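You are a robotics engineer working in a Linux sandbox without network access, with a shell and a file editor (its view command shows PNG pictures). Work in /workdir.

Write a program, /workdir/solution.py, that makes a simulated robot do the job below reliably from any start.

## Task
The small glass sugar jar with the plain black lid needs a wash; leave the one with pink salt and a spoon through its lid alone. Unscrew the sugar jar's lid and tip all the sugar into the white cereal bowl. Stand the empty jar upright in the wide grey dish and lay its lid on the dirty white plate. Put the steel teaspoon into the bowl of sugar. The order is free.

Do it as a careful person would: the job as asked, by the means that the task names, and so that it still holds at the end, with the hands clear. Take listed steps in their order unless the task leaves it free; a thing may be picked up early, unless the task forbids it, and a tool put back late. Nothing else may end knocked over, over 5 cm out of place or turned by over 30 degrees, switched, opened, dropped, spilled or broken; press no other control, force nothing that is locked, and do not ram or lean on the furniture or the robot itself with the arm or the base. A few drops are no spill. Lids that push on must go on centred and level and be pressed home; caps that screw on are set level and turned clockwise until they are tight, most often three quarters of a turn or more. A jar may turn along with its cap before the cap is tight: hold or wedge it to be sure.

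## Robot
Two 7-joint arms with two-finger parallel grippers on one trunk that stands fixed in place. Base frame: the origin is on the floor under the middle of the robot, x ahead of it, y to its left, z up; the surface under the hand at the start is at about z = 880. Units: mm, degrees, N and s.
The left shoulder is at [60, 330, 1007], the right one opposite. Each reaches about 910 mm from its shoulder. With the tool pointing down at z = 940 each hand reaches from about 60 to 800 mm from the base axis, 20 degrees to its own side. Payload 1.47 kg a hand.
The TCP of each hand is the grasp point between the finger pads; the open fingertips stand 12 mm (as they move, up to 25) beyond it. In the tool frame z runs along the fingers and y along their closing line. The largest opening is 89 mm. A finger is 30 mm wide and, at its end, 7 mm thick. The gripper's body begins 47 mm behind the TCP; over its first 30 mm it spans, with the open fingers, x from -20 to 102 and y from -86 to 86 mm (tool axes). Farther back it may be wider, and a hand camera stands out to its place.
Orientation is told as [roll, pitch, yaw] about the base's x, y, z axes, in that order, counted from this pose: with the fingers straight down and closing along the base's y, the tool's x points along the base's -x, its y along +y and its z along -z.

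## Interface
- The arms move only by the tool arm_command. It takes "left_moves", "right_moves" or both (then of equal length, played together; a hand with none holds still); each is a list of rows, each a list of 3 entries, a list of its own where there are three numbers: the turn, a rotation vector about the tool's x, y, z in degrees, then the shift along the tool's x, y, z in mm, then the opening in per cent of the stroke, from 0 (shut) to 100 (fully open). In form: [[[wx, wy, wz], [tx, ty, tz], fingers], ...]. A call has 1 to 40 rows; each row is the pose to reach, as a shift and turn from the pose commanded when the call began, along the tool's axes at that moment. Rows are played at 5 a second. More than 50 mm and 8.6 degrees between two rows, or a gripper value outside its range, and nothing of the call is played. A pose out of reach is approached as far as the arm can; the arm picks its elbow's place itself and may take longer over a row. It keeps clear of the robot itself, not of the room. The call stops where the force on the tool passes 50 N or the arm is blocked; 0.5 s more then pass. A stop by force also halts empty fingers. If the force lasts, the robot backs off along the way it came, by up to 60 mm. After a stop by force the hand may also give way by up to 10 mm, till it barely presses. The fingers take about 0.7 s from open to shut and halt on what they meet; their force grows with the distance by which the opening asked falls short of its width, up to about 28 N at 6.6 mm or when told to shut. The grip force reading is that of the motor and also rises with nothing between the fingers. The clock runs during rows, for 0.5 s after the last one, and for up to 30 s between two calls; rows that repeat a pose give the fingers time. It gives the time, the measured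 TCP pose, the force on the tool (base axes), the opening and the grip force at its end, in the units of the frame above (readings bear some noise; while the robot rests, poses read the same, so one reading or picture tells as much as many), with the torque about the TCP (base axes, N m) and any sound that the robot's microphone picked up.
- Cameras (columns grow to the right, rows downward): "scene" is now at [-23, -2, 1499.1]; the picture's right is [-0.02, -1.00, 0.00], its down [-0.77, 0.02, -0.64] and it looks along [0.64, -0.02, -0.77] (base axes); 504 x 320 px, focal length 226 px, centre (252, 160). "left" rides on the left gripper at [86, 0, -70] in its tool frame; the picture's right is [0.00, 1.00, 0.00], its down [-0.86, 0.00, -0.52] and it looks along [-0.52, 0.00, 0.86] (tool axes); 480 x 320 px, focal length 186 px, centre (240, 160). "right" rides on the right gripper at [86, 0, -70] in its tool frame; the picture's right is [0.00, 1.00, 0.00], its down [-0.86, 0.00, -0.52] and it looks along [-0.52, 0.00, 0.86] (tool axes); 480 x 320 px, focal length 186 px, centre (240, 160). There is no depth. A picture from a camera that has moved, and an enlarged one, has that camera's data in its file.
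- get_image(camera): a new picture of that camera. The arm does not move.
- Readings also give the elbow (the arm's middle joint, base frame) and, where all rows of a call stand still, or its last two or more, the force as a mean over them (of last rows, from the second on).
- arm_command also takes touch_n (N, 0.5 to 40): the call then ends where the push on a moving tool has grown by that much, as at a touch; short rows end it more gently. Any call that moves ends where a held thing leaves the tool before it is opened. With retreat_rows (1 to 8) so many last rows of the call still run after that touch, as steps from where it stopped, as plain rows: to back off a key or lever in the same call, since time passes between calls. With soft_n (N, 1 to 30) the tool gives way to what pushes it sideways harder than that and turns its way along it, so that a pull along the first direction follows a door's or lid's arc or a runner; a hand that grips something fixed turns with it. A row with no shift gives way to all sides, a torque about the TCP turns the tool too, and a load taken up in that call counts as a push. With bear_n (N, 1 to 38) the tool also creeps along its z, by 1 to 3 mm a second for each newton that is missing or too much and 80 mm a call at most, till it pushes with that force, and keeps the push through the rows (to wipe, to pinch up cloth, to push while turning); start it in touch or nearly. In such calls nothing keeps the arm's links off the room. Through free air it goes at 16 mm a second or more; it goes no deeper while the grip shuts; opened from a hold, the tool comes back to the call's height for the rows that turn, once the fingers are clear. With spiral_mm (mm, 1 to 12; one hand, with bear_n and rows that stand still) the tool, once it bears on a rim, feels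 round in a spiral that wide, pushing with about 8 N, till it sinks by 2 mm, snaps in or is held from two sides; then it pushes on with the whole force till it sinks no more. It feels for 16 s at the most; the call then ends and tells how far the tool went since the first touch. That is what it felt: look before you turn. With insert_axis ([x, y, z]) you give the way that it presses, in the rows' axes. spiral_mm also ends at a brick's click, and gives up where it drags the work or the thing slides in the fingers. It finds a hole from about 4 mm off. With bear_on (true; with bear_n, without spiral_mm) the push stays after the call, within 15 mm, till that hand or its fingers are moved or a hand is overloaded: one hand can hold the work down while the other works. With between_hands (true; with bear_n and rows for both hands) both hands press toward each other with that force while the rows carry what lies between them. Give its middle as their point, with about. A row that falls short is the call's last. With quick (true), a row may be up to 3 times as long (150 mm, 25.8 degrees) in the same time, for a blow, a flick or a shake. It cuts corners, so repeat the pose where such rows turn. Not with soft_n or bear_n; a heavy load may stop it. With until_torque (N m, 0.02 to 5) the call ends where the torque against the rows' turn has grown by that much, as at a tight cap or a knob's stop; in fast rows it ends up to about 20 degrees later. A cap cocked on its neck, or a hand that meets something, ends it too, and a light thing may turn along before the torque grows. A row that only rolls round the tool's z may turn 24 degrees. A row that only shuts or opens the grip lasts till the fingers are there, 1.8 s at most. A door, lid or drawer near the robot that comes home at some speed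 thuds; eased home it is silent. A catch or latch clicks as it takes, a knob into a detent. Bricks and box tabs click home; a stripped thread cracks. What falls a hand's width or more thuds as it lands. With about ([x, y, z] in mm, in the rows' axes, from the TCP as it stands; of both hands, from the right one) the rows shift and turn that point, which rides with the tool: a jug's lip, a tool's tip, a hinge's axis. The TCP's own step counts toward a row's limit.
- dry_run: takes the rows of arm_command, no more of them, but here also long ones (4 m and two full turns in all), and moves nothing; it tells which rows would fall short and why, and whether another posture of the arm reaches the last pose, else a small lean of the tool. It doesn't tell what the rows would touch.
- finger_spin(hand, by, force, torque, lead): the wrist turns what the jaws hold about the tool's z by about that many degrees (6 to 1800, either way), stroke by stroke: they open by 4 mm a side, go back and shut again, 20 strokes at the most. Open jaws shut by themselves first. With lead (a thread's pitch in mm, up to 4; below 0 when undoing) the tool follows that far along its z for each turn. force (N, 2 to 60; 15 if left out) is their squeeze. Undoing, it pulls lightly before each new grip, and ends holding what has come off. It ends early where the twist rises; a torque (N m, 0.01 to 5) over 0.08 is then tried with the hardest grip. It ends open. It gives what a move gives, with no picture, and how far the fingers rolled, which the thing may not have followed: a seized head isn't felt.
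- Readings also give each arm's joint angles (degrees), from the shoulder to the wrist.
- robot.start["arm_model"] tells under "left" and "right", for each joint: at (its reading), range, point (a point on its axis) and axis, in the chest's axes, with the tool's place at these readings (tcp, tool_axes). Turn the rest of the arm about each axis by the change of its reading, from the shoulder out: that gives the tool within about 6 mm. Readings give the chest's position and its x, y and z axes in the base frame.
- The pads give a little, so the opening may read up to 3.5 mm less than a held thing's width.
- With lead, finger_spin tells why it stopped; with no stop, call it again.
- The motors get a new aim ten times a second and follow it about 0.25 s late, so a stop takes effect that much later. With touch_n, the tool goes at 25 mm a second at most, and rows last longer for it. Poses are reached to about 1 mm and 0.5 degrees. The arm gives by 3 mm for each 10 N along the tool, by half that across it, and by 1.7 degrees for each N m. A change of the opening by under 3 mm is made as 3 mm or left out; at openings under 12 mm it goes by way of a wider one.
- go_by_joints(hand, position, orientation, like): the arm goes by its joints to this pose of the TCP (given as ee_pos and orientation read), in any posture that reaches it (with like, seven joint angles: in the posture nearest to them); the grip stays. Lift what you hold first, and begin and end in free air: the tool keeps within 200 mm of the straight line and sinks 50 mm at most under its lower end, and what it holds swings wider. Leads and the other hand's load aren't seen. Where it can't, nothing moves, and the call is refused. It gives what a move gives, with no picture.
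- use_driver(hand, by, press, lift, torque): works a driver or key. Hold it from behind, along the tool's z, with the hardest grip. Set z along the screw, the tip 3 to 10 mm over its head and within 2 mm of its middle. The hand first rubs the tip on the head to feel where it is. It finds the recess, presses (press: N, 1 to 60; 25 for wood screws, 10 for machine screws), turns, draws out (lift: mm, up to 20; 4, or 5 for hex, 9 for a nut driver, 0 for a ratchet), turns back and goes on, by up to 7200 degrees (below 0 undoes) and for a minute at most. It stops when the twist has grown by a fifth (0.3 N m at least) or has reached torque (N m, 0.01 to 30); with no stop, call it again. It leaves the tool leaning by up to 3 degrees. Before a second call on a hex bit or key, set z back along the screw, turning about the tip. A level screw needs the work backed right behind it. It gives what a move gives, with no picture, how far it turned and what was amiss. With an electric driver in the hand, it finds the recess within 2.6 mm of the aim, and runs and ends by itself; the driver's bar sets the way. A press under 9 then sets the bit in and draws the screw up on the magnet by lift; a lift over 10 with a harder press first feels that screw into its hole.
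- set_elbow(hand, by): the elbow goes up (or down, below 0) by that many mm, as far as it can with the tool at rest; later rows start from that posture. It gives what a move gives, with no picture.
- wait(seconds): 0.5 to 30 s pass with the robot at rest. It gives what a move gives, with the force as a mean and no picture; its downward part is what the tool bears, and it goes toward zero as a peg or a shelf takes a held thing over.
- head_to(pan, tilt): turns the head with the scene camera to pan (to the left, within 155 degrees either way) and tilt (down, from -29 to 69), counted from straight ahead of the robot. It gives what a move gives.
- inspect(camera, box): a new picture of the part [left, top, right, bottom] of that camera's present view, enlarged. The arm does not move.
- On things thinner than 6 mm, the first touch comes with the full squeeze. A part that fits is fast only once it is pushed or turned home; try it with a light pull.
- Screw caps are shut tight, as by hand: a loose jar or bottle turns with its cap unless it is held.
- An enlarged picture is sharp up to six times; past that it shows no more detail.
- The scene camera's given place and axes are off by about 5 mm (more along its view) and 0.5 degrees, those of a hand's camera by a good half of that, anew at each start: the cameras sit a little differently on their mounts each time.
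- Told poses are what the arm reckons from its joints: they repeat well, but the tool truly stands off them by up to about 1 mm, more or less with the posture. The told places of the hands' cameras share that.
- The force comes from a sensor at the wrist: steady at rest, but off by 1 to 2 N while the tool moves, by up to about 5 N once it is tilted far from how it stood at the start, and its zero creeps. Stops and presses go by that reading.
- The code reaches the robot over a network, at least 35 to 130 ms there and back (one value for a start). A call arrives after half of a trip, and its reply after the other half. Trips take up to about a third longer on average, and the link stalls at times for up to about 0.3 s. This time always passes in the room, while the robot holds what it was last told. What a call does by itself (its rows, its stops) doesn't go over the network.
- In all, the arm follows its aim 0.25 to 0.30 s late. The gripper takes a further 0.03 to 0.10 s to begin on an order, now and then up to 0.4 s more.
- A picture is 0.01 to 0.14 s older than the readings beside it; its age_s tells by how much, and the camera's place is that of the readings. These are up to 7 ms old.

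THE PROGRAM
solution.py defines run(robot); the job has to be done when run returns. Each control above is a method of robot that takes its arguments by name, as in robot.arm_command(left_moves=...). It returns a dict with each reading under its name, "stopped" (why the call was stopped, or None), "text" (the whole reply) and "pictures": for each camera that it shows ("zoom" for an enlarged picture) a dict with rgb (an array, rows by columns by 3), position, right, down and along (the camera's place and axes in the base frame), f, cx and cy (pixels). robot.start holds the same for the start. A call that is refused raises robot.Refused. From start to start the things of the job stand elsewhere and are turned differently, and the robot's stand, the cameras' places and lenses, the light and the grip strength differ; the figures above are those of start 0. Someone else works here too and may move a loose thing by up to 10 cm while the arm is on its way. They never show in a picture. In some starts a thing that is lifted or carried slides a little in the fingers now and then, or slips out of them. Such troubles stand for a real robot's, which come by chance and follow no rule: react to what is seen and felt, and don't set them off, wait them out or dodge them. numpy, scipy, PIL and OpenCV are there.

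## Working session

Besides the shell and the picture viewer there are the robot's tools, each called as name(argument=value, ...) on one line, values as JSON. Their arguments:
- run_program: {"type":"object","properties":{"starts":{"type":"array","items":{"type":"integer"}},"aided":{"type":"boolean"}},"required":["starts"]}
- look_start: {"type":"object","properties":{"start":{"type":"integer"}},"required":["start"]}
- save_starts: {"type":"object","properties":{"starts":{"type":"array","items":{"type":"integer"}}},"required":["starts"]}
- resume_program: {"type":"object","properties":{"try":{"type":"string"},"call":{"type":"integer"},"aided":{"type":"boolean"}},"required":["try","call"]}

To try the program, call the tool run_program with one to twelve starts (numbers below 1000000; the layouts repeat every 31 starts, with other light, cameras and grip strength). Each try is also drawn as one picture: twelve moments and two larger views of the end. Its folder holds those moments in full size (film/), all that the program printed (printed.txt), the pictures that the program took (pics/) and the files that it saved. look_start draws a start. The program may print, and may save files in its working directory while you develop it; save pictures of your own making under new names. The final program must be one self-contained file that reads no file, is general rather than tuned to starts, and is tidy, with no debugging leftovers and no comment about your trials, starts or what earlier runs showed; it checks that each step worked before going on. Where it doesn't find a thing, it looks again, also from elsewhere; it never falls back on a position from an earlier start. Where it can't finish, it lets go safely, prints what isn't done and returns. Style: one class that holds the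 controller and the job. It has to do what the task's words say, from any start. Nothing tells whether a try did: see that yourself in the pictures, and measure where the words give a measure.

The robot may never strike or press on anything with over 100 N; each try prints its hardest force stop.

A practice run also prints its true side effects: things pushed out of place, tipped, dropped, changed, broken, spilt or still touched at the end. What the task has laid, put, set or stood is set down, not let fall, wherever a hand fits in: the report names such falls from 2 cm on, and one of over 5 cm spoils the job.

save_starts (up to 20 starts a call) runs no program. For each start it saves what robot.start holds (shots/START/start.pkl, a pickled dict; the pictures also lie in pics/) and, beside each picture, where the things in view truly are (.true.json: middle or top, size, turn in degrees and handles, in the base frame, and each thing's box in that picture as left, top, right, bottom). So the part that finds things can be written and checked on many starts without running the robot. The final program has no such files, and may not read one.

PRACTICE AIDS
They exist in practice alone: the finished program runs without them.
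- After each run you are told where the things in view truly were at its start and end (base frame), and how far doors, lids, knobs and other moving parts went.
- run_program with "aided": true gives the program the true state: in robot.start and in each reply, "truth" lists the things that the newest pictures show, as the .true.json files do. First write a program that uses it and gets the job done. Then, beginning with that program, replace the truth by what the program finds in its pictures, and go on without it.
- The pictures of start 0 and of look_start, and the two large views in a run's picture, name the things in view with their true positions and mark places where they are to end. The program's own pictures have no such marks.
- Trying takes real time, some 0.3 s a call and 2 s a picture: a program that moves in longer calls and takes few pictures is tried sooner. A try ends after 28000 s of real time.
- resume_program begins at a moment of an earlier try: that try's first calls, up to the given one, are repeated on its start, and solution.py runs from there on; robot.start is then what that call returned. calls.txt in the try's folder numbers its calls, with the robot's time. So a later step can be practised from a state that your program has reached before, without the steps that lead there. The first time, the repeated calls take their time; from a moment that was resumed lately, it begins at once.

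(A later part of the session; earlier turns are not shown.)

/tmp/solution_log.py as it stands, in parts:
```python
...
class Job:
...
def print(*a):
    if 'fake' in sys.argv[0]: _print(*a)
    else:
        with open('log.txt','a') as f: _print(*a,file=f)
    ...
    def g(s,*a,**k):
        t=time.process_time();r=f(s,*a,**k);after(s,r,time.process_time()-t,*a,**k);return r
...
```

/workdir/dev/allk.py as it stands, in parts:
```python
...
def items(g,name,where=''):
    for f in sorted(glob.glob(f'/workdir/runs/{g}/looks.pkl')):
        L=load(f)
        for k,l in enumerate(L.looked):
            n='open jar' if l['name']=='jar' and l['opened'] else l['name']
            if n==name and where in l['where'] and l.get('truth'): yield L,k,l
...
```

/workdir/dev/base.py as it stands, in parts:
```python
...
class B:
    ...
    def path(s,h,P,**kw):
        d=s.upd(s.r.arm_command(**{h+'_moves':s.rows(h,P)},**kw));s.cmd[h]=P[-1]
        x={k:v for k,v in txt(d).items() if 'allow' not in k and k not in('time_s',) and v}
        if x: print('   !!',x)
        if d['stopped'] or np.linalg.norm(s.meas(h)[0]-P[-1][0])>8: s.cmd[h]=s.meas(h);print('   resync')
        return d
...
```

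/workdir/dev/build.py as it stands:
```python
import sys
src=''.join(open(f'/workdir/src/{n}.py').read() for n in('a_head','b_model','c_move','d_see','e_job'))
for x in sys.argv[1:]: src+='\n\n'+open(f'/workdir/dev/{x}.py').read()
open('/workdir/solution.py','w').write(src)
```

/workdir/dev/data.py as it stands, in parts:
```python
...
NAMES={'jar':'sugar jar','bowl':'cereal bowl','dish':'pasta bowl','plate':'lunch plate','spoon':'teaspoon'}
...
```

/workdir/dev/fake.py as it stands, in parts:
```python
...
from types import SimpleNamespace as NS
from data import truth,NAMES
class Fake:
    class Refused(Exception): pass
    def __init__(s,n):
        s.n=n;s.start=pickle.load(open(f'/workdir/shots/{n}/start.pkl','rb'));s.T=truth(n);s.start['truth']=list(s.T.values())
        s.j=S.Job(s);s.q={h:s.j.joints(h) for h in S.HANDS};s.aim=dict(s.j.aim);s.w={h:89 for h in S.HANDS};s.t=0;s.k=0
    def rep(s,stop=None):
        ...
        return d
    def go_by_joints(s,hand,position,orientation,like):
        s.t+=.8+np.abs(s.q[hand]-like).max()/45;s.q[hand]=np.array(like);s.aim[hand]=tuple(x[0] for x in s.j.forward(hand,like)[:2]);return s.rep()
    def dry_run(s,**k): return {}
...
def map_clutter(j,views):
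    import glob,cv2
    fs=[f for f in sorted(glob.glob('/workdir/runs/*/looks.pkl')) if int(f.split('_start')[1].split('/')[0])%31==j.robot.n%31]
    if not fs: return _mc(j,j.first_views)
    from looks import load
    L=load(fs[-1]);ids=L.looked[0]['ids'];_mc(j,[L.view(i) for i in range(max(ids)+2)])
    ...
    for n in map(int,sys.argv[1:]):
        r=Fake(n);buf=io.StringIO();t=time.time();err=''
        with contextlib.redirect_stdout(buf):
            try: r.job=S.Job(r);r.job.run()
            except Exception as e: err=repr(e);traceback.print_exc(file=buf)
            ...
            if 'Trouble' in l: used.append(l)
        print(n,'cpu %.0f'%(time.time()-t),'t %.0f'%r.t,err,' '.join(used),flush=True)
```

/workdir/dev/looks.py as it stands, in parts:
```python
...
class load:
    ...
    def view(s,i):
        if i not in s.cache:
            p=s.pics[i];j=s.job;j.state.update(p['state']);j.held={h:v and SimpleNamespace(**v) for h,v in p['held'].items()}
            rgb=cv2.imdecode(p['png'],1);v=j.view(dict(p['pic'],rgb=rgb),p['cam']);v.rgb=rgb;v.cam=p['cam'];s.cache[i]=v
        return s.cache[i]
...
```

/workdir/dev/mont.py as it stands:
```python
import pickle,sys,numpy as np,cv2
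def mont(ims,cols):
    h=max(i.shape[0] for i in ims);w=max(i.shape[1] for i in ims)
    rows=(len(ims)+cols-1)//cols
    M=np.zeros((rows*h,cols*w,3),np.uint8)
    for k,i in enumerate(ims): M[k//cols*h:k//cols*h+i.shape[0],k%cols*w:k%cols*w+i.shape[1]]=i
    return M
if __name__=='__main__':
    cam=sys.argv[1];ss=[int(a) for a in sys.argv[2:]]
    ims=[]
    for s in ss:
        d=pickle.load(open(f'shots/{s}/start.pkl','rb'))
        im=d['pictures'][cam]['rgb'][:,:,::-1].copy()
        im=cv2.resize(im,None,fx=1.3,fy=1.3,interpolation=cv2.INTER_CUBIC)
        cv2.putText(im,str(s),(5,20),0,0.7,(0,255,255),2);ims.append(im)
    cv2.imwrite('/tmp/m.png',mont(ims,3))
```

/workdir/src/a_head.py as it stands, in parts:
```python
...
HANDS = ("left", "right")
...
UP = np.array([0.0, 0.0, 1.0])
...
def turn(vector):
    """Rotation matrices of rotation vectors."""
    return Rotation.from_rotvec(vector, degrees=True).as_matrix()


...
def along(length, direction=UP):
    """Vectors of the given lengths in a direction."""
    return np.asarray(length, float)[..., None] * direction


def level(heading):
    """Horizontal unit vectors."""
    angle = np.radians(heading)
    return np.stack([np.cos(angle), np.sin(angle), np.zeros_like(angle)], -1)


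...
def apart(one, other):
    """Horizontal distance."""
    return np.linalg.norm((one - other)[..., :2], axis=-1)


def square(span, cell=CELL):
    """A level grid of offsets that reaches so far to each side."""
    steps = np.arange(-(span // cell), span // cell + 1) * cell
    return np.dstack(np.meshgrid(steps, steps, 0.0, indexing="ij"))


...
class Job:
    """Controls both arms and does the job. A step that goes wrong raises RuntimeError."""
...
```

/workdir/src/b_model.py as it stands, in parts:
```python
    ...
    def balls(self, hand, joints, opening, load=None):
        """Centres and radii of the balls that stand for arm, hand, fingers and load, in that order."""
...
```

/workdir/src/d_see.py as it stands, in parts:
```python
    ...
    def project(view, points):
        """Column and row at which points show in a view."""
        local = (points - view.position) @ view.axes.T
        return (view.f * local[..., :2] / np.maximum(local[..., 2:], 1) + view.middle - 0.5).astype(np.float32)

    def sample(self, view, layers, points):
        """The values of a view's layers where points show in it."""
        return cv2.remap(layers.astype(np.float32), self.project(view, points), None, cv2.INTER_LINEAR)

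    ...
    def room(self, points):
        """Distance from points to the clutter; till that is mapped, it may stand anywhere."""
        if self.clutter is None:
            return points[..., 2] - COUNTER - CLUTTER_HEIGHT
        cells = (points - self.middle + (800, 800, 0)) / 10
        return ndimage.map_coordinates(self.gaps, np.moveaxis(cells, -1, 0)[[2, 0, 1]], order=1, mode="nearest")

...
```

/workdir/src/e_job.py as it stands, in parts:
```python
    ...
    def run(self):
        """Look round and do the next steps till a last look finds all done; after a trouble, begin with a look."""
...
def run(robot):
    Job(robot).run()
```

View /tmp/m.png

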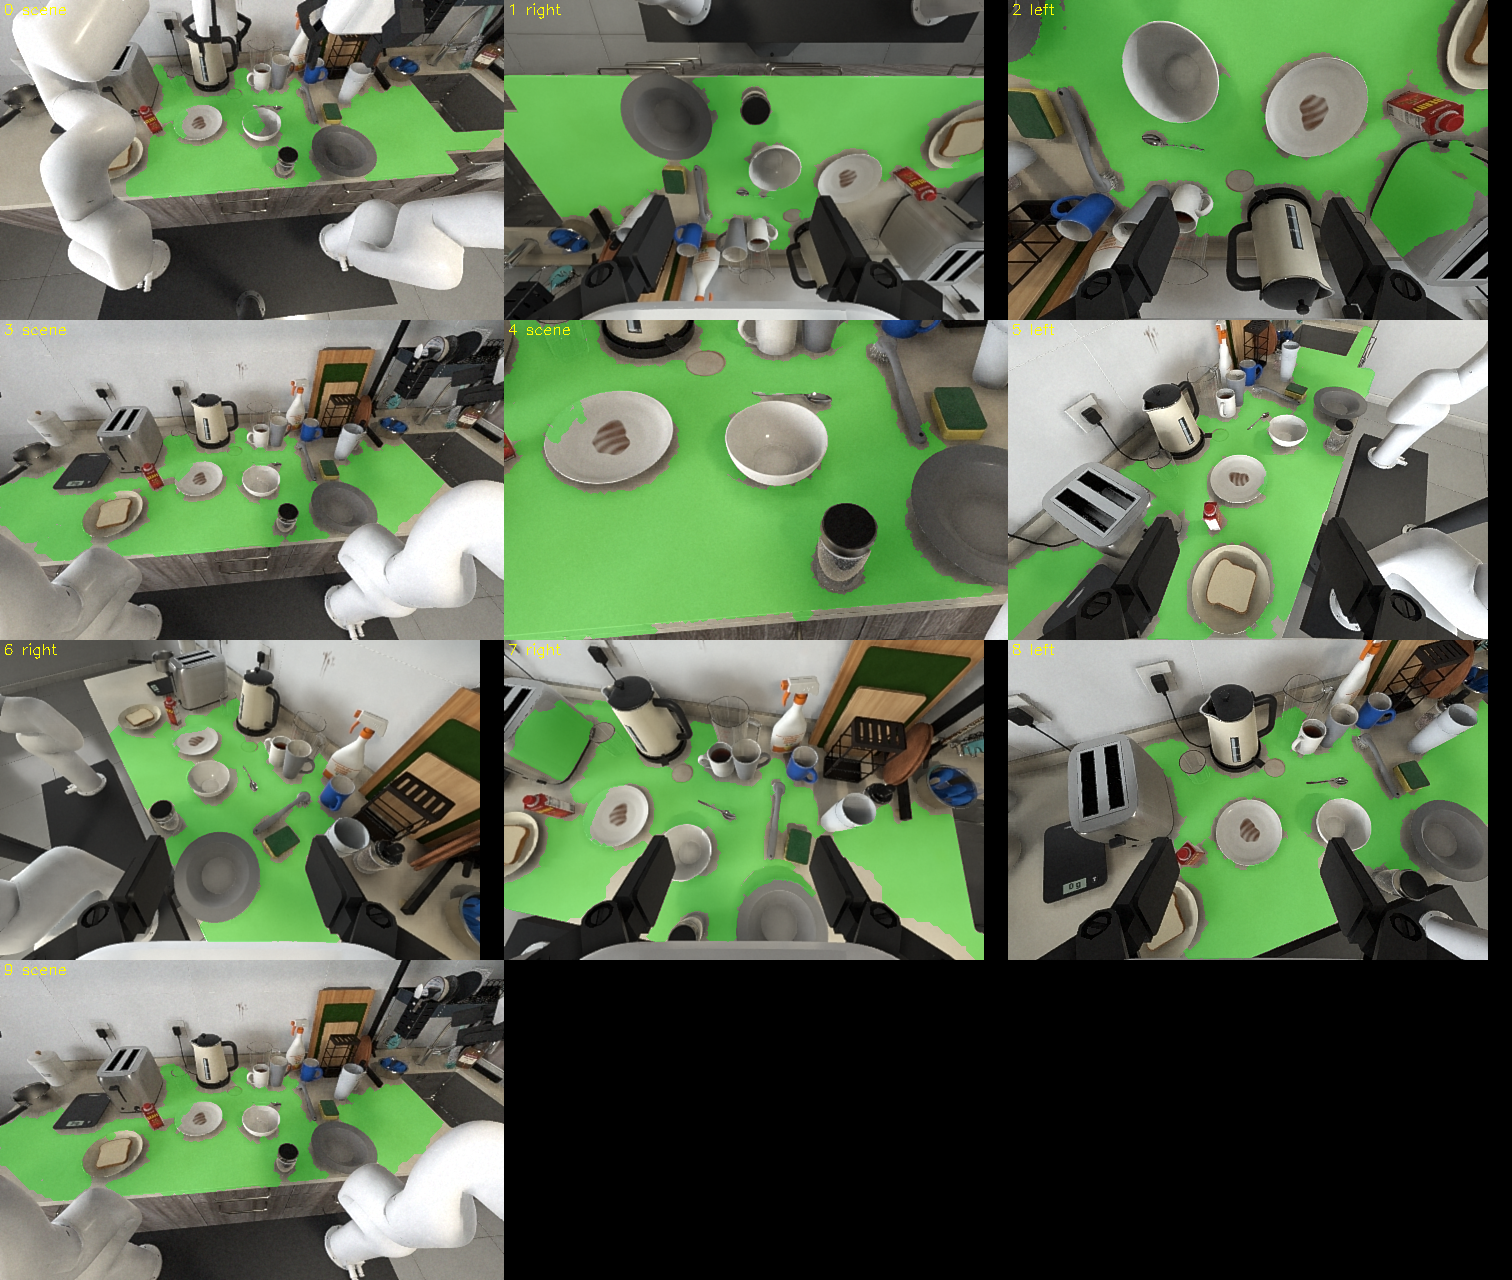

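```bash
cd /workdir; cat dev/data.py; ls shots/4 shots/4/pics; python - <<'EOF'
import json,glob,collections
C=collections.Counter()
for n in range(40):
    names=set()
    for f in glob.glob(f'/workdir/shots/{n}/pics/*.true.json'):
        d=json.load(open(f))
        for t in (d if isinstance(d,list) else d.get('things',d)): names.add(t['name'])
    C.update(names)
print(C)
for f in glob.glob('/workdir/shots/4/pics/*.true.json'):
    d=json.load(open(f))
    for t in d: 
        if t['name'] in('juice box','kettle','toaster','mug'): print(t)
EOF
```

```text
import pickle,glob,json,re,numpy as np,cv2,sys
sys.path.insert(0,'/workdir/dev')
from mont import mont
NAMES={'jar':'sugar jar','bowl':'cereal bowl','dish':'pasta bowl','plate':'lunch plate','spoon':'teaspoon'}
def truth(s):
    T={}
    for c in ['scene','left','right']:
        for t in json.load(open(f'/workdir/shots/{s%31}/pics/000_{c}.true.json'))['things']: T[t['name']]=t
    return {k:T[v] for k,v in NAMES.items()}
def surveys():
    out={}
    for f in sorted(glob.glob('/workdir/runs/01[01]_start*/survey.pkl')):
        out[int(re.search(r'start(\d+)',f)[1])]=pickle.load(open(f,'rb'))
    return dict(sorted(out.items()))
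shots/4:
pics
start.pkl

shots/4/pics:
000_left.json
000_left.png
000_left.true.json
000_right.json
000_right.png
000_right.true.json
000_scene.json
000_scene.png
000_scene.true.json
Counter({'cereal bowl': 40, 'pasta bowl': 40, 'sugar jar lid': 40, 'lunch plate': 40, 'teaspoon': 40, 'sugar jar': 40, 'lid': 15, 'sponge': 11, 'juice box': 4, 'plastic beaker': 3, 'kettle lid': 2, 'kettle switch': 2, 'dish brush': 1})Traceback (most recent call last):
  File "<stdin>", line 13, in <module>
TypeError: string indices must be integers, not 'str'
```

```bash
cd /workdir; cat > dev/offs.py <<'EOF'
"""kitchen offset of each layout, by matching the floor masks of bare counter"""
import sys;sys.path[:0]=['/workdir','/workdir/dev']
from looks import *
import json
def floor(n):
    fs=[f for f in sorted(glob.glob('/workdir/runs/*/looks.pkl')) if int(f.split('_start')[1].split('/')[0])%31==n]
    fs=[f for f in fs if not any(k in f for k in('/020','/021','/024','/025'))]
    L=load(fs[-1]);ids=L.looked[0]['ids'];g=square(1100,10)+(500,0,880)
    if n==27: g=g@turn(along(45)).T
    return np.mean([L.job.sample(L.view(i),L.view(i).layers[...,2],g) for i in range(3,max(ids)+2)],0),fs[-1]
ref,_=floor(0);out={}
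for n in range(31):
    a,f=floor(n);t=(ref>.1).astype(np.float32)[70:170,40:180]
    r=cv2.matchTemplate((a>.1).astype(np.float32),t,cv2.TM_CCOEFF_NORMED);r=r[50:91,20:61];i,j=np.unravel_index(r.argmax(),r.shape)
    T={}
    for c in ['scene','left','right']:
        for x in json.load(open(f'/workdir/shots/{n}/pics/000_{c}.true.json'))['things']: T[x['name']]=x
    known=[(np.array(T[k]['centre'][:2])-p).round().tolist() for k,p in (('lid',(580,438)),('sponge',(600,-305))) if k in T]
    out[n]=(int(10*(i-20)),int(10*(j-20)));print(n,out[n],'%.2f'%r.max(),known,f.split('/')[-2],[ (k,T[k]['size']) for k in T if k in('juice box','plastic beaker','dish brush','sponge')] if n<12 else '')
print(out)
EOF
python dev/offs.py
```

```text
Traceback (most recent call last):
  File "/workdir/dev/offs.py", line 19, in <module>
    out[n]=(int(10*(i-20)),int(10*(j-20)));print(n,out[n],'%.2f'%r.max(),known,f.split('/')[-2],[ (k,T[k]['size']) for k in T if k in('juice box','plastic beaker','dish brush','sponge')] if n<12 else '')
                                                                                                     ~~~~^^^^^^^^
KeyError: 'size'
```

```bash
cd /workdir; python - <<'EOF'
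import json,glob
seen=set()
for f in glob.glob('/workdir/shots/*/pics/*.true.json'):
    for t in json.load(open(f))['things']:
        if t['name'] in('juice box','plastic beaker','dish brush','sponge') and t['name'] not in seen: seen.add(t['name']);print(t)
EOF
sed -i "s/,\[ (k,T\[k\]\['size'\]).*else '')/)/" dev/offs.py; python dev/offs.py
```

```text
{'name': 'juice box', 'centre': [580.0, 438.0, 939.0], 'size': [48.0, 38.0, 118.0], 'yaw': -60.0, 'tilt': 0, 'foot_top_z': [880.0, 998.0], 'box': [111, 100, 140, 129]}
{'name': 'sponge', 'centre': [650.0, -305.0, 896.0], 'corners': [[697.0, -278.0, 883.0], [607.0, -272.0, 883.0], [603.0, -332.0, 897.0], [693.0, -338.0, 909.0]], 'top_z': 912.0, 'box': [292, 108, 310, 127]}
{'name': 'plastic beaker', 'centre': [645.0, -454.0, 977.0], 'size': [82.0, 82.0, 125.0], 'yaw': -90.0, 'tilt': 0, 'foot_top_z': [914.0, 1040.0], 'box': [309, 90, 329, 108]}
{'name': 'dish brush', 'centre': [625.0, -228.0, 900.0], 'size': [250.0, 50.0, 39.0], 'yaw': 1.0, 'tilt': 0, 'foot_top_z': [880.0, 919.0], 'handles': [[560.0, -230.0, 893.0]], 'box': [256, 92, 280, 139]}
```

```bash
cd /workdir; tail -3 dev/offs.py | cut -c1-250; python dev/offs.py 2>&1 | tail -35
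```

```text
    known=[(np.array(T[k]['centre'][:2])-p).round().tolist() for k,p in (('lid',(580,438)),('sponge',(600,-305))) if k in T]
    out[n]=(int(10*(i-20)),int(10*(j-20)));print(n,out[n],'%.2f'%r.max(),known,f.split('/')[-2])
print(out)
```

```bash
cd /workdir; tail -33 log.txt; rm log.txt; sed -i 's/^from mont import mont/from mont import mont\nfrom builtins import print/' dev/looks.py
```

```text
{0: (0, 0), 1: (-50, -10), 2: (0, 10), 3: (50, -50), 4: (-50, -100), 5: (50, -50), 6: (0, 0), 7: (40, 50), 8: (50, 10), 9: (50, -40), 10: (50, 10), 11: (0, -100), 12: (40, -40), 13: (90, -100), 14: (-50, -40), 15: (50, -100), 16: (-50, 0), 17: (50, -50), 18: (10, -50), 19: (90, -90), 20: (-50, 0), 21: (0, 60), 22: (40, -50), 23: (90, -50), 24: (-50, -50), 25: (0, 10), 26: (-50, 50), 27: (150, 10), 28: (90, -50), 29: (50, 0), 30: (-50, -100)}
0 (0, 0) 1.00 [] 030_start124
1 (-50, -10) 0.66 [[-50.0, 0.0], [-50.0, 0.0]] 030_start125
2 (0, 10) 0.72 [[0.0, 0.0]] 030_start126
3 (50, -50) 0.65 [[50.0, -50.0]] 030_start127
4 (-50, -100) 0.75 [[-50.0, -100.0]] 030_start128
5 (50, -50) 0.69 [] 030_start129
6 (0, 0) 0.80 [] 030_start130
7 (40, 50) 0.69 [[50.0, 50.0]] 030_start131
8 (50, 10) 0.66 [[50.0, 0.0], [50.0, 0.0]] 030_start132
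9 (50, -40) 0.61 [] 030_start133
10 (50, 10) 0.76 [] 023_start10
11 (0, -100) 0.64 [] 018_start73
12 (40, -40) 0.73 [] 019_start74
13 (90, -100) 0.66 [[100.0, -100.0]] 019_start75
14 (-50, -40) 0.67 [[-50.0, -50.0], [-50.0, -50.0]] 019_start76
15 (50, -100) 0.71 [] 019_start77
16 (-50, 0) 0.63 [[-50.0, 0.0]] 019_start78
17 (50, -50) 0.65 [] 019_start79
18 (10, -50) 0.61 [[0.0, -50.0]] 019_start80
19 (90, -90) 0.66 [] 019_start81
20 (-50, 0) 0.67 [[-50.0, 0.0]] 019_start82
21 (0, 60) 0.61 [[0.0, 50.0]] 026_start83
22 (40, -50) 0.74 [] 026_start84
23 (90, -50) 0.73 [] 026_start85
24 (-50, -50) 0.60 [[-50.0, -50.0]] 026_start86
25 (0, 10) 0.74 [[0.0, 0.0]] 030_start118
26 (-50, 50) 0.57 [[-50.0, 50.0], [-50.0, 50.0]] 026_start88
27 (150, 10) 0.56 [] 030_start151
28 (90, -50) 0.69 [] 026_start90
29 (50, 0) 0.58 [] 026_start91
30 (-50, -100) 0.75 [[-50.0, -100.0]] 026_start92
{0: (0, 0), 1: (-50, -10), 2: (0, 10), 3: (50, -50), 4: (-50, -100), 5: (50, -50), 6: (0, 0), 7: (40, 50), 8: (50, 10), 9: (50, -40), 10: (50, 10), 11: (0, -100), 12: (40, -40), 13: (90, -100), 14: (-50, -40), 15: (50, -100), 16: (-50, 0), 17: (50, -50), 18: (10, -50), 19: (90, -90), 20: (-50, 0), 21: (0, 60), 22: (40, -50), 23: (90, -50), 24: (-50, -50), 25: (0, 10), 26: (-50, 50), 27: (150, 10), 28: (90, -50), 29: (50, 0), 30: (-50, -100)}
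```

```bash
cd /workdir; cat > dev/bg.py <<'EOF'
"""rough true model of the background (layout 0 frame), for measuring clearances offline"""
import numpy as np
OFF={0:(0,0),1:(-50,0),2:(0,0),3:(50,-50),4:(-50,-100),5:(50,-50),6:(0,0),7:(50,50),8:(50,0),9:(50,-50),10:(50,0),11:(0,-100),12:(50,-50),13:(100,-100),14:(-50,-50),15:(50,-100),16:(-50,0),17:(50,-50),18:(0,-50),19:(100,-100),20:(-50,0),21:(0,50),22:(50,-50),23:(100,-50),24:(-50,-50),25:(0,0),26:(-50,50),27:(150,0),28:(100,-50),29:(50,0),30:(-50,-100)}
# name: x,y,half x,half y,yaw,top height,round
BG={'juice':(580,438,24,19,-60,125,0),'toaster':(775,560,135,80,0,190,0),'kettle':(890,186,78,78,0,225,1),'khandle':(890,80,12,35,0,200,0),
'mug':(822,-10,42,42,0,95,1),'latte':(825,-125,45,45,0,135,1),'bluemug':(830,-290,42,42,0,100,1),'beaker':(695,-404,42,42,0,160,1),
'sponge':(600,-305,46,32,0,32,0),'brush':(675,-228,125,22,0,40,0),'bread':(449,559,112,112,0,45,1),'spray':(915,-205,40,40,0,270,1),'jug':(935,-20,60,60,0,190,1),
'salt':(720,-490,38,38,0,170,1),'boards':(920,-420,70,140,0,380,0),'rack':(850,-850,160,290,0,520,0),'wall':(1100,0,100,2000,0,1000,0)}
def to_kitchen(n,P):
    P=np.array(P,float)
    if n%31==27:
        c=np.sqrt(.5);P=P@np.array([[c,-c,0],[c,c,0],[0,0,1]])
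    return P-(*OFF[n%31],880)
def from_kitchen(n,P):
    P=np.array(P,float)+(*OFF[n%31],880)
    if n%31==27:
        c=np.sqrt(.5);P=P@np.array([[c,-c,0],[c,c,0],[0,0,1]]).T
    return P
def dist(n,P):
    K=to_kitchen(n,P);out={}
    for k,(x,y,a,b,yaw,h,rd) in BG.items():
        d=K[...,:2]-(x,y);c,s=np.cos(np.radians(yaw)),np.sin(np.radians(yaw));d=np.abs(d@np.array([[c,-s],[s,c]]))
        side=np.linalg.norm(d,axis=-1)-a if rd else np.linalg.norm(np.maximum(d-(a,b),0),axis=-1)+np.minimum((d-(a,b)).max(-1),0)
        up=K[...,2]-h;out[k]=np.hypot(np.maximum(side,0),np.maximum(up,0))+np.minimum(np.maximum(side,up),0)
    return out
if __name__=='__main__':
    import sys;from looks import *
    L=load(sys.argv[1]);n=int(sys.argv[1].split('start')[1]);ims=[]
    for i in (3,5,6,7,8,2):
        v=L.view(i);im=cv2.resize(v.rgb[:,:,::-1],None,fx=1.5,fy=1.5)
        for k,(x,y,a,b,yaw,h,rd) in BG.items():
            if k=='wall': continue
            o=a*level(np.arange(0,360,20.)) if rd else np.array([(a,b,0),(a,-b,0),(-a,-b,0),(-a,b,0)])@turn(along(yaw)).T
            for z,col in((0,(0,255,0)),(h,(255,0,255))):
                u=L.job.project(v,from_kitchen(n,o+(x,y,z)))
                if abs(u).max()<2000: cv2.polylines(im,[np.int32(u*1.5)],True,col,1)
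        ims.append(im)
    cv2.imwrite('/tmp/m.png',mont(ims,2))
EOF
cd dev; python bg.py 030_start128
```

```text
(no output)
```

View /tmp/m.png

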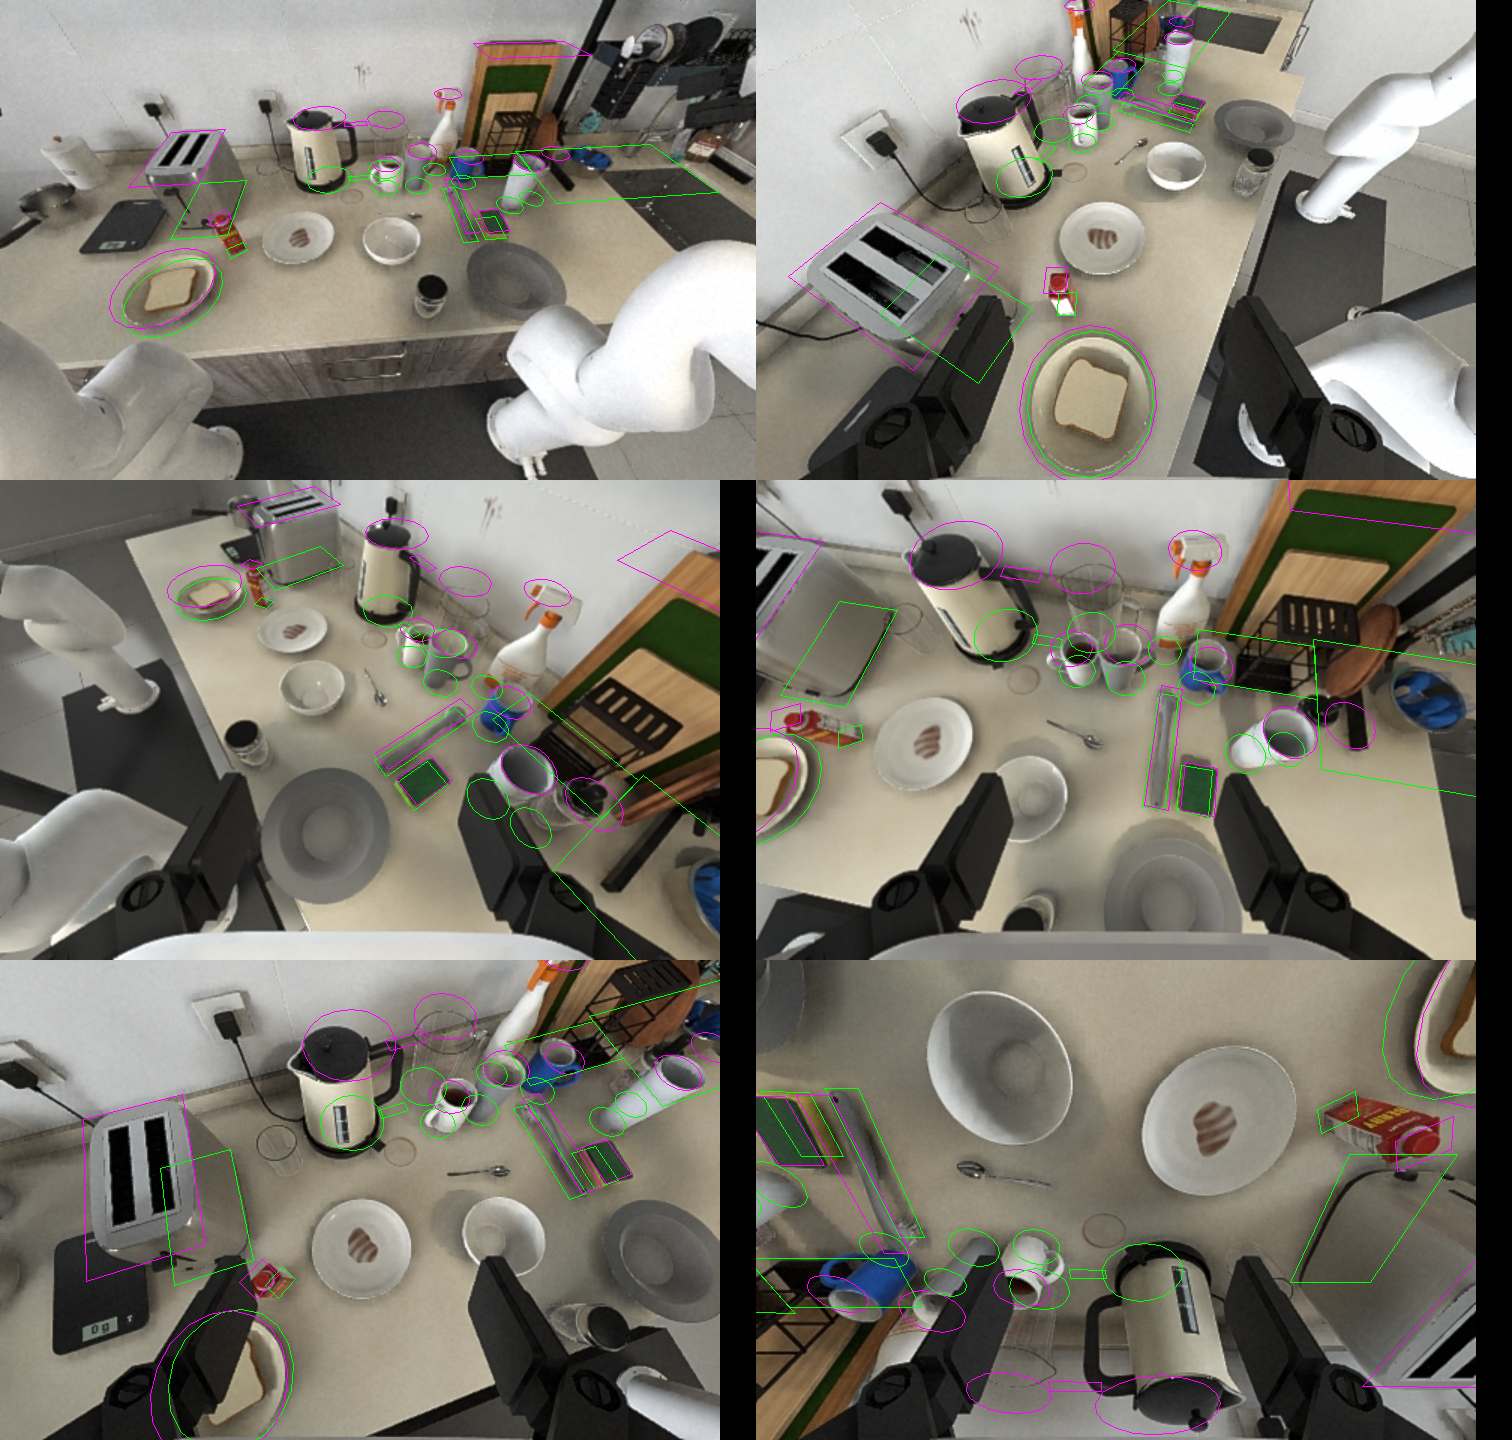

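```bash
cd /workdir; python - <<'EOF'
s=open('dev/bg.py').read()
s=s.replace("'toaster':(775,560,135,80,0,190,0)","'toaster':(785,560,130,80,0,190,0),'glass':(850,365,38,38,0,110,1)")
open('dev/bg.py','w').write(s)
s=open('dev/fake.py').read()
s=s.replace("""    def go_by_joints(s,hand,position,orientation,like):
""","""    def clear(s,h,Q,kind):
        job=s.job;c,r=job.balls(h,Q,s.w[h]);d=bg.dist(s.n,c)
        where='/'.join(f.name for f in traceback.extract_stack() if f.name in('survey','park','unscrew','pour','hold_jar','stand_jar','lay_lid','fetch_lid','fetch_spoon','dip_spoon'))
        for k,v in d.items():
            v=v-r;key=(k,kind+':'+where.split('/')[-1]+':'+h[0]);i=np.unravel_index(v.argmin(),v.shape)[1]
            if v.min()<s.near.get(key,(999,))[0]: s.near[key]=(v.min(),i)
    def go_by_joints(s,hand,position,orientation,like):
        s.clear(hand,np.linspace(s.q[hand],like,8),'J')
""")
s=s.replace("s.t+=.2\n","s.t+=.2;s.clear(h,s.q[h][None],'R')\n").replace("s.t=0;s.k=0","s.t=0;s.k=0;s.near={}")
s=s.replace("from data import truth,NAMES","from data import truth,NAMES\nimport bg,copy,os")
s=s.replace("if int(f.split('_start')[1].split('/')[0])%31==j.robot.n%31]","if int(f.split('_start')[1].split('/')[0])%31==j.robot.n%31 and not any(k in f for k in('/020','/021','/024','/025'))]")
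s=s.replace("if __name__=='__main__':","""ROUTES=[]
_route=S.Job.route
def route(j,hand,goal):
    ROUTES.append(dict(hand=hand,goal=goal,state={k:v for k,v in j.state.items() if k.startswith(('left','right'))},at=copy.deepcopy(j.at),opening=dict(j.opening),held=bool(j.held[hand]),mapped=j.clutter is not None))
    return _route(j,hand,goal)
S.Job.route=route
if __name__=='__main__':""")
s=s.replace("r=Fake(n);buf","ROUTES.clear();r=Fake(n);buf").replace("r.job=S.Job(r);r.job.run()","r.job=S.Job(r);r.job.random=np.random.default_rng(int(os.environ.get('SEED',0)));r.job.run()")
s=s.replace("' '.join(used),flush=True)","' '.join(used),'|',' '.join(f'{k[0]}@{k[1]}#{v[1]}={v[0]:.0f}' for k,v in sorted(r.near.items(),key=lambda x:x[1][0]) if v[0]<30),flush=True)\n        pickle.dump(ROUTES,open(f'/tmp/routes{n}.pkl','wb'))")
open('dev/fake.py','w').write(s)
EOF
cat > dev/fakeall.sh <<'EOF'
#!/bin/bash
cd /tmp; export OMP_NUM_THREADS=1 OPENBLAS_NUM_THREADS=1
timeout 1500 python /workdir/dev/fake.py $(seq 0 2 30) > /tmp/fa0.txt 2>&1 &
timeout 1500 python /workdir/dev/fake.py $(seq 1 2 30) > /tmp/fa1.txt 2>&1; wait
sort -n /tmp/fa0.txt /tmp/fa1.txt > /tmp/fa.txt
EOF
bash dev/fakeall.sh; cut -c1-260 /tmp/fa.txt
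```

```text
0 cpu 35 t 172  jar/r:3 None/l:3 plate/l:1 jar/r:2 bowl/r:6 dish/r:1 spoon/r:3 bowl/r:2 | juice@J:park:l#28=27 latte@J:fetch_spoon:r#25=27
1 cpu 45 t 197  jar/r:2 None/r:1 jar/r:1 None/l:3 plate/l:0 jar/r:1 bowl/r:7 dish/r:2 spoon/r:3 bowl/r:0 | brush@R:fetch_spoon:r#25=-1 beaker@R:hold_jar:r#22=4 beaker@R:unscrew:r#22=11 latte@R:fetch_spoon:r#18=15 latte@R:dip_spoon:r#18=15 rack@J:hold_jar:r#22=
2 cpu 42 t 195  jar/l:2 None/l:1 jar/r:1 None/l:3 plate/l:0 jar/r:1 bowl/r:7 dish/r:1 spoon/r:3 bowl/r:1 | juice@R:lay_lid:l#18=17
3 cpu 41 t 178  jar/r:2 None/r:1 jar/r:6 None/l:4 plate/l:1 jar/r:1 bowl/r:6 dish/r:2 spoon/r:3 bowl/r:0 | brush@R:fetch_spoon:r#26=30
4 cpu 34 t 183  jar/l:6 None/r:6 plate/r:2 jar/r:4 bowl/r:6 dish/r:1 spoon/r:2 bowl/r:2 | juice@J:hold_jar:l#28=8
5 cpu 30 t 172  jar/r:1 None/l:2 plate/l:0 jar/r:1 bowl/r:6 dish/r:1 spoon/r:3 bowl/r:1 | 
6 cpu 32 t 175  jar/r:2 None/l:8 plate/l:1 jar/l:2 bowl/l:6 dish/l:1 spoon/r:2 bowl/r:2 | juice@J:park:l#32=21
7 cpu 31 t 168  jar/r:1 None/l:2 plate/l:1 jar/r:1 bowl/r:7 dish/r:2 spoon/r:5 bowl/r:2 | 
8 cpu 38 t 186  jar/l:2 None/l:1 jar/r:7 None/l:5 plate/l:1 jar/r:1 bowl/r:7 dish/r:1 spoon/r:3 bowl/r:1 | brush@R:fetch_spoon:r#25=-5 brush@J:dip_spoon:r#25=14 brush@R:dip_spoon:r#24=20
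9 cpu 39 t 187  jar/r:1 None/r:1 jar/r:1 None/l:3 plate/l:0 jar/r:1 bowl/r:6 dish/r:2 spoon/r:4 bowl/r:2 | 
10 cpu 33 t 168  jar/r:1 None/l:2 plate/l:0 jar/r:1 bowl/r:6 dish/r:1 spoon/l:3 bowl/l:1 | 
11 cpu 35 t 178  jar/r:3 None/l:3 plate/l:1 jar/r:2 bowl/r:6 dish/r:4 spoon/r:2 bowl/r:0 | sponge@R:stand_jar:r#17=28
12 cpu 39 t 188  jar/r:1 None/r:1 jar/r:1 None/l:3 plate/l:0 jar/r:1 bowl/r:6 dish/r:2 spoon/r:2 bowl/r:2 | brush@R:hold_jar:r#16=19 brush@R:unscrew:r#16=27
13 cpu 29 t 171  jar/r:1 None/l:3 plate/l:5 jar/r:1 bowl/r:7 dish/r:1 spoon/r:4 bowl/r:2 | latte@R:fetch_spoon:r#18=10 juice@J:park:l#29=11 latte@R:dip_spoon:r#18=24
14 cpu 34 t 175  jar/r:1 None/l:3 plate/l:0 jar/r:1 bowl/r:8 dish/r:2 spoon/l:2 bowl/l:2 | juice@J:park:l#29=10
15 cpu 32 t 176  jar/r:1 None/l:3 plate/l:0 jar/r:1 bowl/r:6 dish/r:1 spoon/r:3 bowl/r:2 | brush@R:fetch_spoon:r#26=25
16 cpu 32 t 171  jar/r:6 None/l:4 plate/l:1 jar/r:2 bowl/r:6 dish/r:1 spoon/r:2 bowl/r:0 | juice@R:lay_lid:l#18=18
17 cpu 35 t 185  jar/r:1 None/l:3 plate/l:0 jar/r:1 bowl/r:7 dish/r:4 spoon/r:3 bowl/r:0 | juice@R:lay_lid:l#18=28
18 cpu 36 t 173  jar/r:1 None/l:3 plate/l:0 jar/r:1 bowl/r:6 dish/r:1 spoon/r:3 bowl/r:3 | juice@R:lay_lid:l#18=17
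19 cpu 34 t 169  jar/r:1 None/l:3 plate/l:5 jar/r:1 bowl/r:6 dish/r:1 spoon/r:8 bowl/r:3 | juice@J:park:l#29=13
20 cpu 40 t 178  jar/l:2 None/l:1 jar/r:6 None/l:4 plate/l:1 jar/r:1 bowl/r:7 dish/r:2 spoon/r:2 bowl/r:2 | toaster@J:park:l#18=27
21 cpu 34 t 181  jar/r:1 None/l:9 plate/l:1 jar/r:2 bowl/r:6 dish/r:2 spoon/r:3 bowl/r:2 | beaker@J:fetch_spoon:r#24=6 juice@R:lay_lid:l#18=22
22 cpu 31 t 173  jar/r:1 None/l:3 plate/l:0 jar/r:1 bowl/r:6 dish/r:1 spoon/r:3 bowl/r:2 | toaster@J:park:l#18=22 juice@J:park:l#28=29
23 cpu 30 t 171  jar/r:1 None/l:3 plate/l:3 jar/r:1 bowl/r:7 dish/r:2 spoon/r:4 bowl/r:2 | juice@J:park:l#29=4
24 cpu 37 t 181  jar/r:1 None/r:1 jar/r:1 None/l:2 plate/l:0 jar/r:1 bowl/r:6 dish/r:1 spoon/r:4 bowl/r:3 | beaker@R:hold_jar:r#22=-15 beaker@R:unscrew:r#22=-9 brush@R:fetch_spoon:r#30=-5 beaker@R:stand_jar:r#22=9 brush@R:hold_jar:r#16=12 brush@R:unscrew:r#16=
25 cpu 38 t 188  jar/l:2 None/l:1 jar/r:1 None/l:3 plate/l:0 jar/r:1 bowl/r:7 dish/r:3 spoon/r:3 bowl/r:3 | 
26 cpu 39 t 196  jar/l:2 None/l:2 jar/r:1 None/l:3 plate/l:0 jar/r:1 bowl/r:6 dish/r:2 spoon/r:3 bowl/r:3 | juice@R:lay_lid:l#18=24
27 cpu 28 t 168  jar/r:4 None/l:3 plate/l:1 jar/l:1 bowl/l:6 dish/l:2 spoon/l:2 bowl/l:0 | 
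28 cpu 29 t 174  jar/r:1 None/l:3 plate/l:3 jar/r:1 bowl/r:9 dish/r:1 spoon/r:3 bowl/r:3 | brush@R:fetch_spoon:r#25=-0 juice@J:park:l#29=14 brush@R:dip_spoon:r#24=27
29 cpu 38 t 194  jar/l:2 None/l:1 jar/r:1 None/l:3 plate/l:0 jar/r:1 bowl/r:7 dish/r:1 spoon/r:3 bowl/r:3 | 
30 cpu 36 t 180  jar/r:2 None/r:1 jar/r:6 None/l:4 plate/l:1 jar/r:1 bowl/r:7 dish/r:1 spoon/r:2 bowl/r:0 | juice@R:lay_lid:l#18=21 latte@R:fetch_spoon:r#18=28 latte@R:dip_spoon:r#18=28
```

```bash
cd /workdir; cat > dev/mapev.py <<'EOF'
import sys;sys.path[:0]=['/workdir','/workdir/dev']
from looks import *
import bg
RUNS=[f.split('/')[-2] for f in sorted(glob.glob('/workdir/runs/01[89]_*/looks.pkl')+glob.glob('/workdir/runs/026_*/looks.pkl')+glob.glob('/workdir/runs/03*/looks.pkl'))]
def tops(n):
    out={}
    for k,(x,y,a,b,yaw,h,rd) in bg.BG.items():
        if k in('wall','rack','boards','khandle','jug','spray','bread'): continue
        o=a*level(np.arange(0,360,30.)) if rd else np.array([(a,b,0),(a,-b,0),(-a,-b,0),(-a,b,0),(0,b,0),(0,-b,0)])@turn(along(yaw)).T
        out[k]=bg.from_kitchen(n,o+(x,y,h-8))
    return out
def prep(run):
    L=load(run);ids=L.looked[0]['ids'];V=[L.view(i) for i in range(max(ids)+2)];j=L.job
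    j.at={l['name']:l['place'] for l in L.looked[:4]};j.held={h:None for h in HANDS}
    return L,j,[V[i] for i in ids]+V[:3]+V[-1:]
def score(run,j):
    n=int(run.split('start')[1]);miss={k:j.room(p).max() for k,p in tops(n).items()}
    grid=j.middle+square(800,10);H=j.clutter.sum(0)*10.;K=bg.to_kitchen(n,grid)
    P=grid+along(H);d=np.min(list(bg.dist(n,P).values()),0)
    zone=(K[...,0]<790)&(K[...,1]>-560)&(K[...,1]<440)&(apart(grid,j.at['spoon'] if 'spoon' in j.at else 0*UP)>80)
    ghost=zone&(H>35)&(d>35)
    im=cv2.applyColorMap(np.clip(H,0,255).astype(np.uint8),cv2.COLORMAP_JET);im=cv2.resize(im[::-1,::-1][35:125,5:155],None,fx=3,fy=3,interpolation=cv2.INTER_NEAREST)
    for k,p in tops(n).items():
        c=(p-j.middle+(800,800,0))/10;u=np.c_[160.5-c[:,1]-5,160.5-c[:,0]-35]*3;cv2.polylines(im,[cv2.convexHull(np.int32(u))],True,(255,255,255))
    cv2.putText(im,run,(3,260),0,.5,(255,255,255))
    return miss,ghost.sum(),im
def evaluate(data,fn,show=()):
    M=[];G=[];ims=[]
    for run,(L,j,V) in data.items():
        fn(j,V);m,g,im=score(run,j);M.append(list(m.values()));G.append(g)
        if len(ims)<12 and (not show or run in show): ims.append(im)
    M=np.array(M);print(' '.join(f'{k}:{np.median(M[:,i]):.0f}/{M[:,i].max():.0f}' for i,k in enumerate(m)),'| ghosts',np.median(G),np.max(G),list(data)[np.argmax(G)])
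    cv2.imwrite('/tmp/m.png',mont(ims,3))
if __name__=='__main__':
    data={r:prep(r) for r in RUNS[::-1][:int(sys.argv[1])]}
    evaluate(data,Job.map_clutter)
EOF
python dev/build.py; time python dev/mapev.py 24
```

```text
juice:38/65 toaster:108/183 glass:99/111 kettle:45/127 mug:29/47 latte:46/57 bluemug:31/42 beaker:69/113 sponge:13/22 brush:35/55 salt:80/111 | ghosts 60.5 132 026_start86
real	0m16.079s
user	0m14.107s
sys	0m2.028s
```

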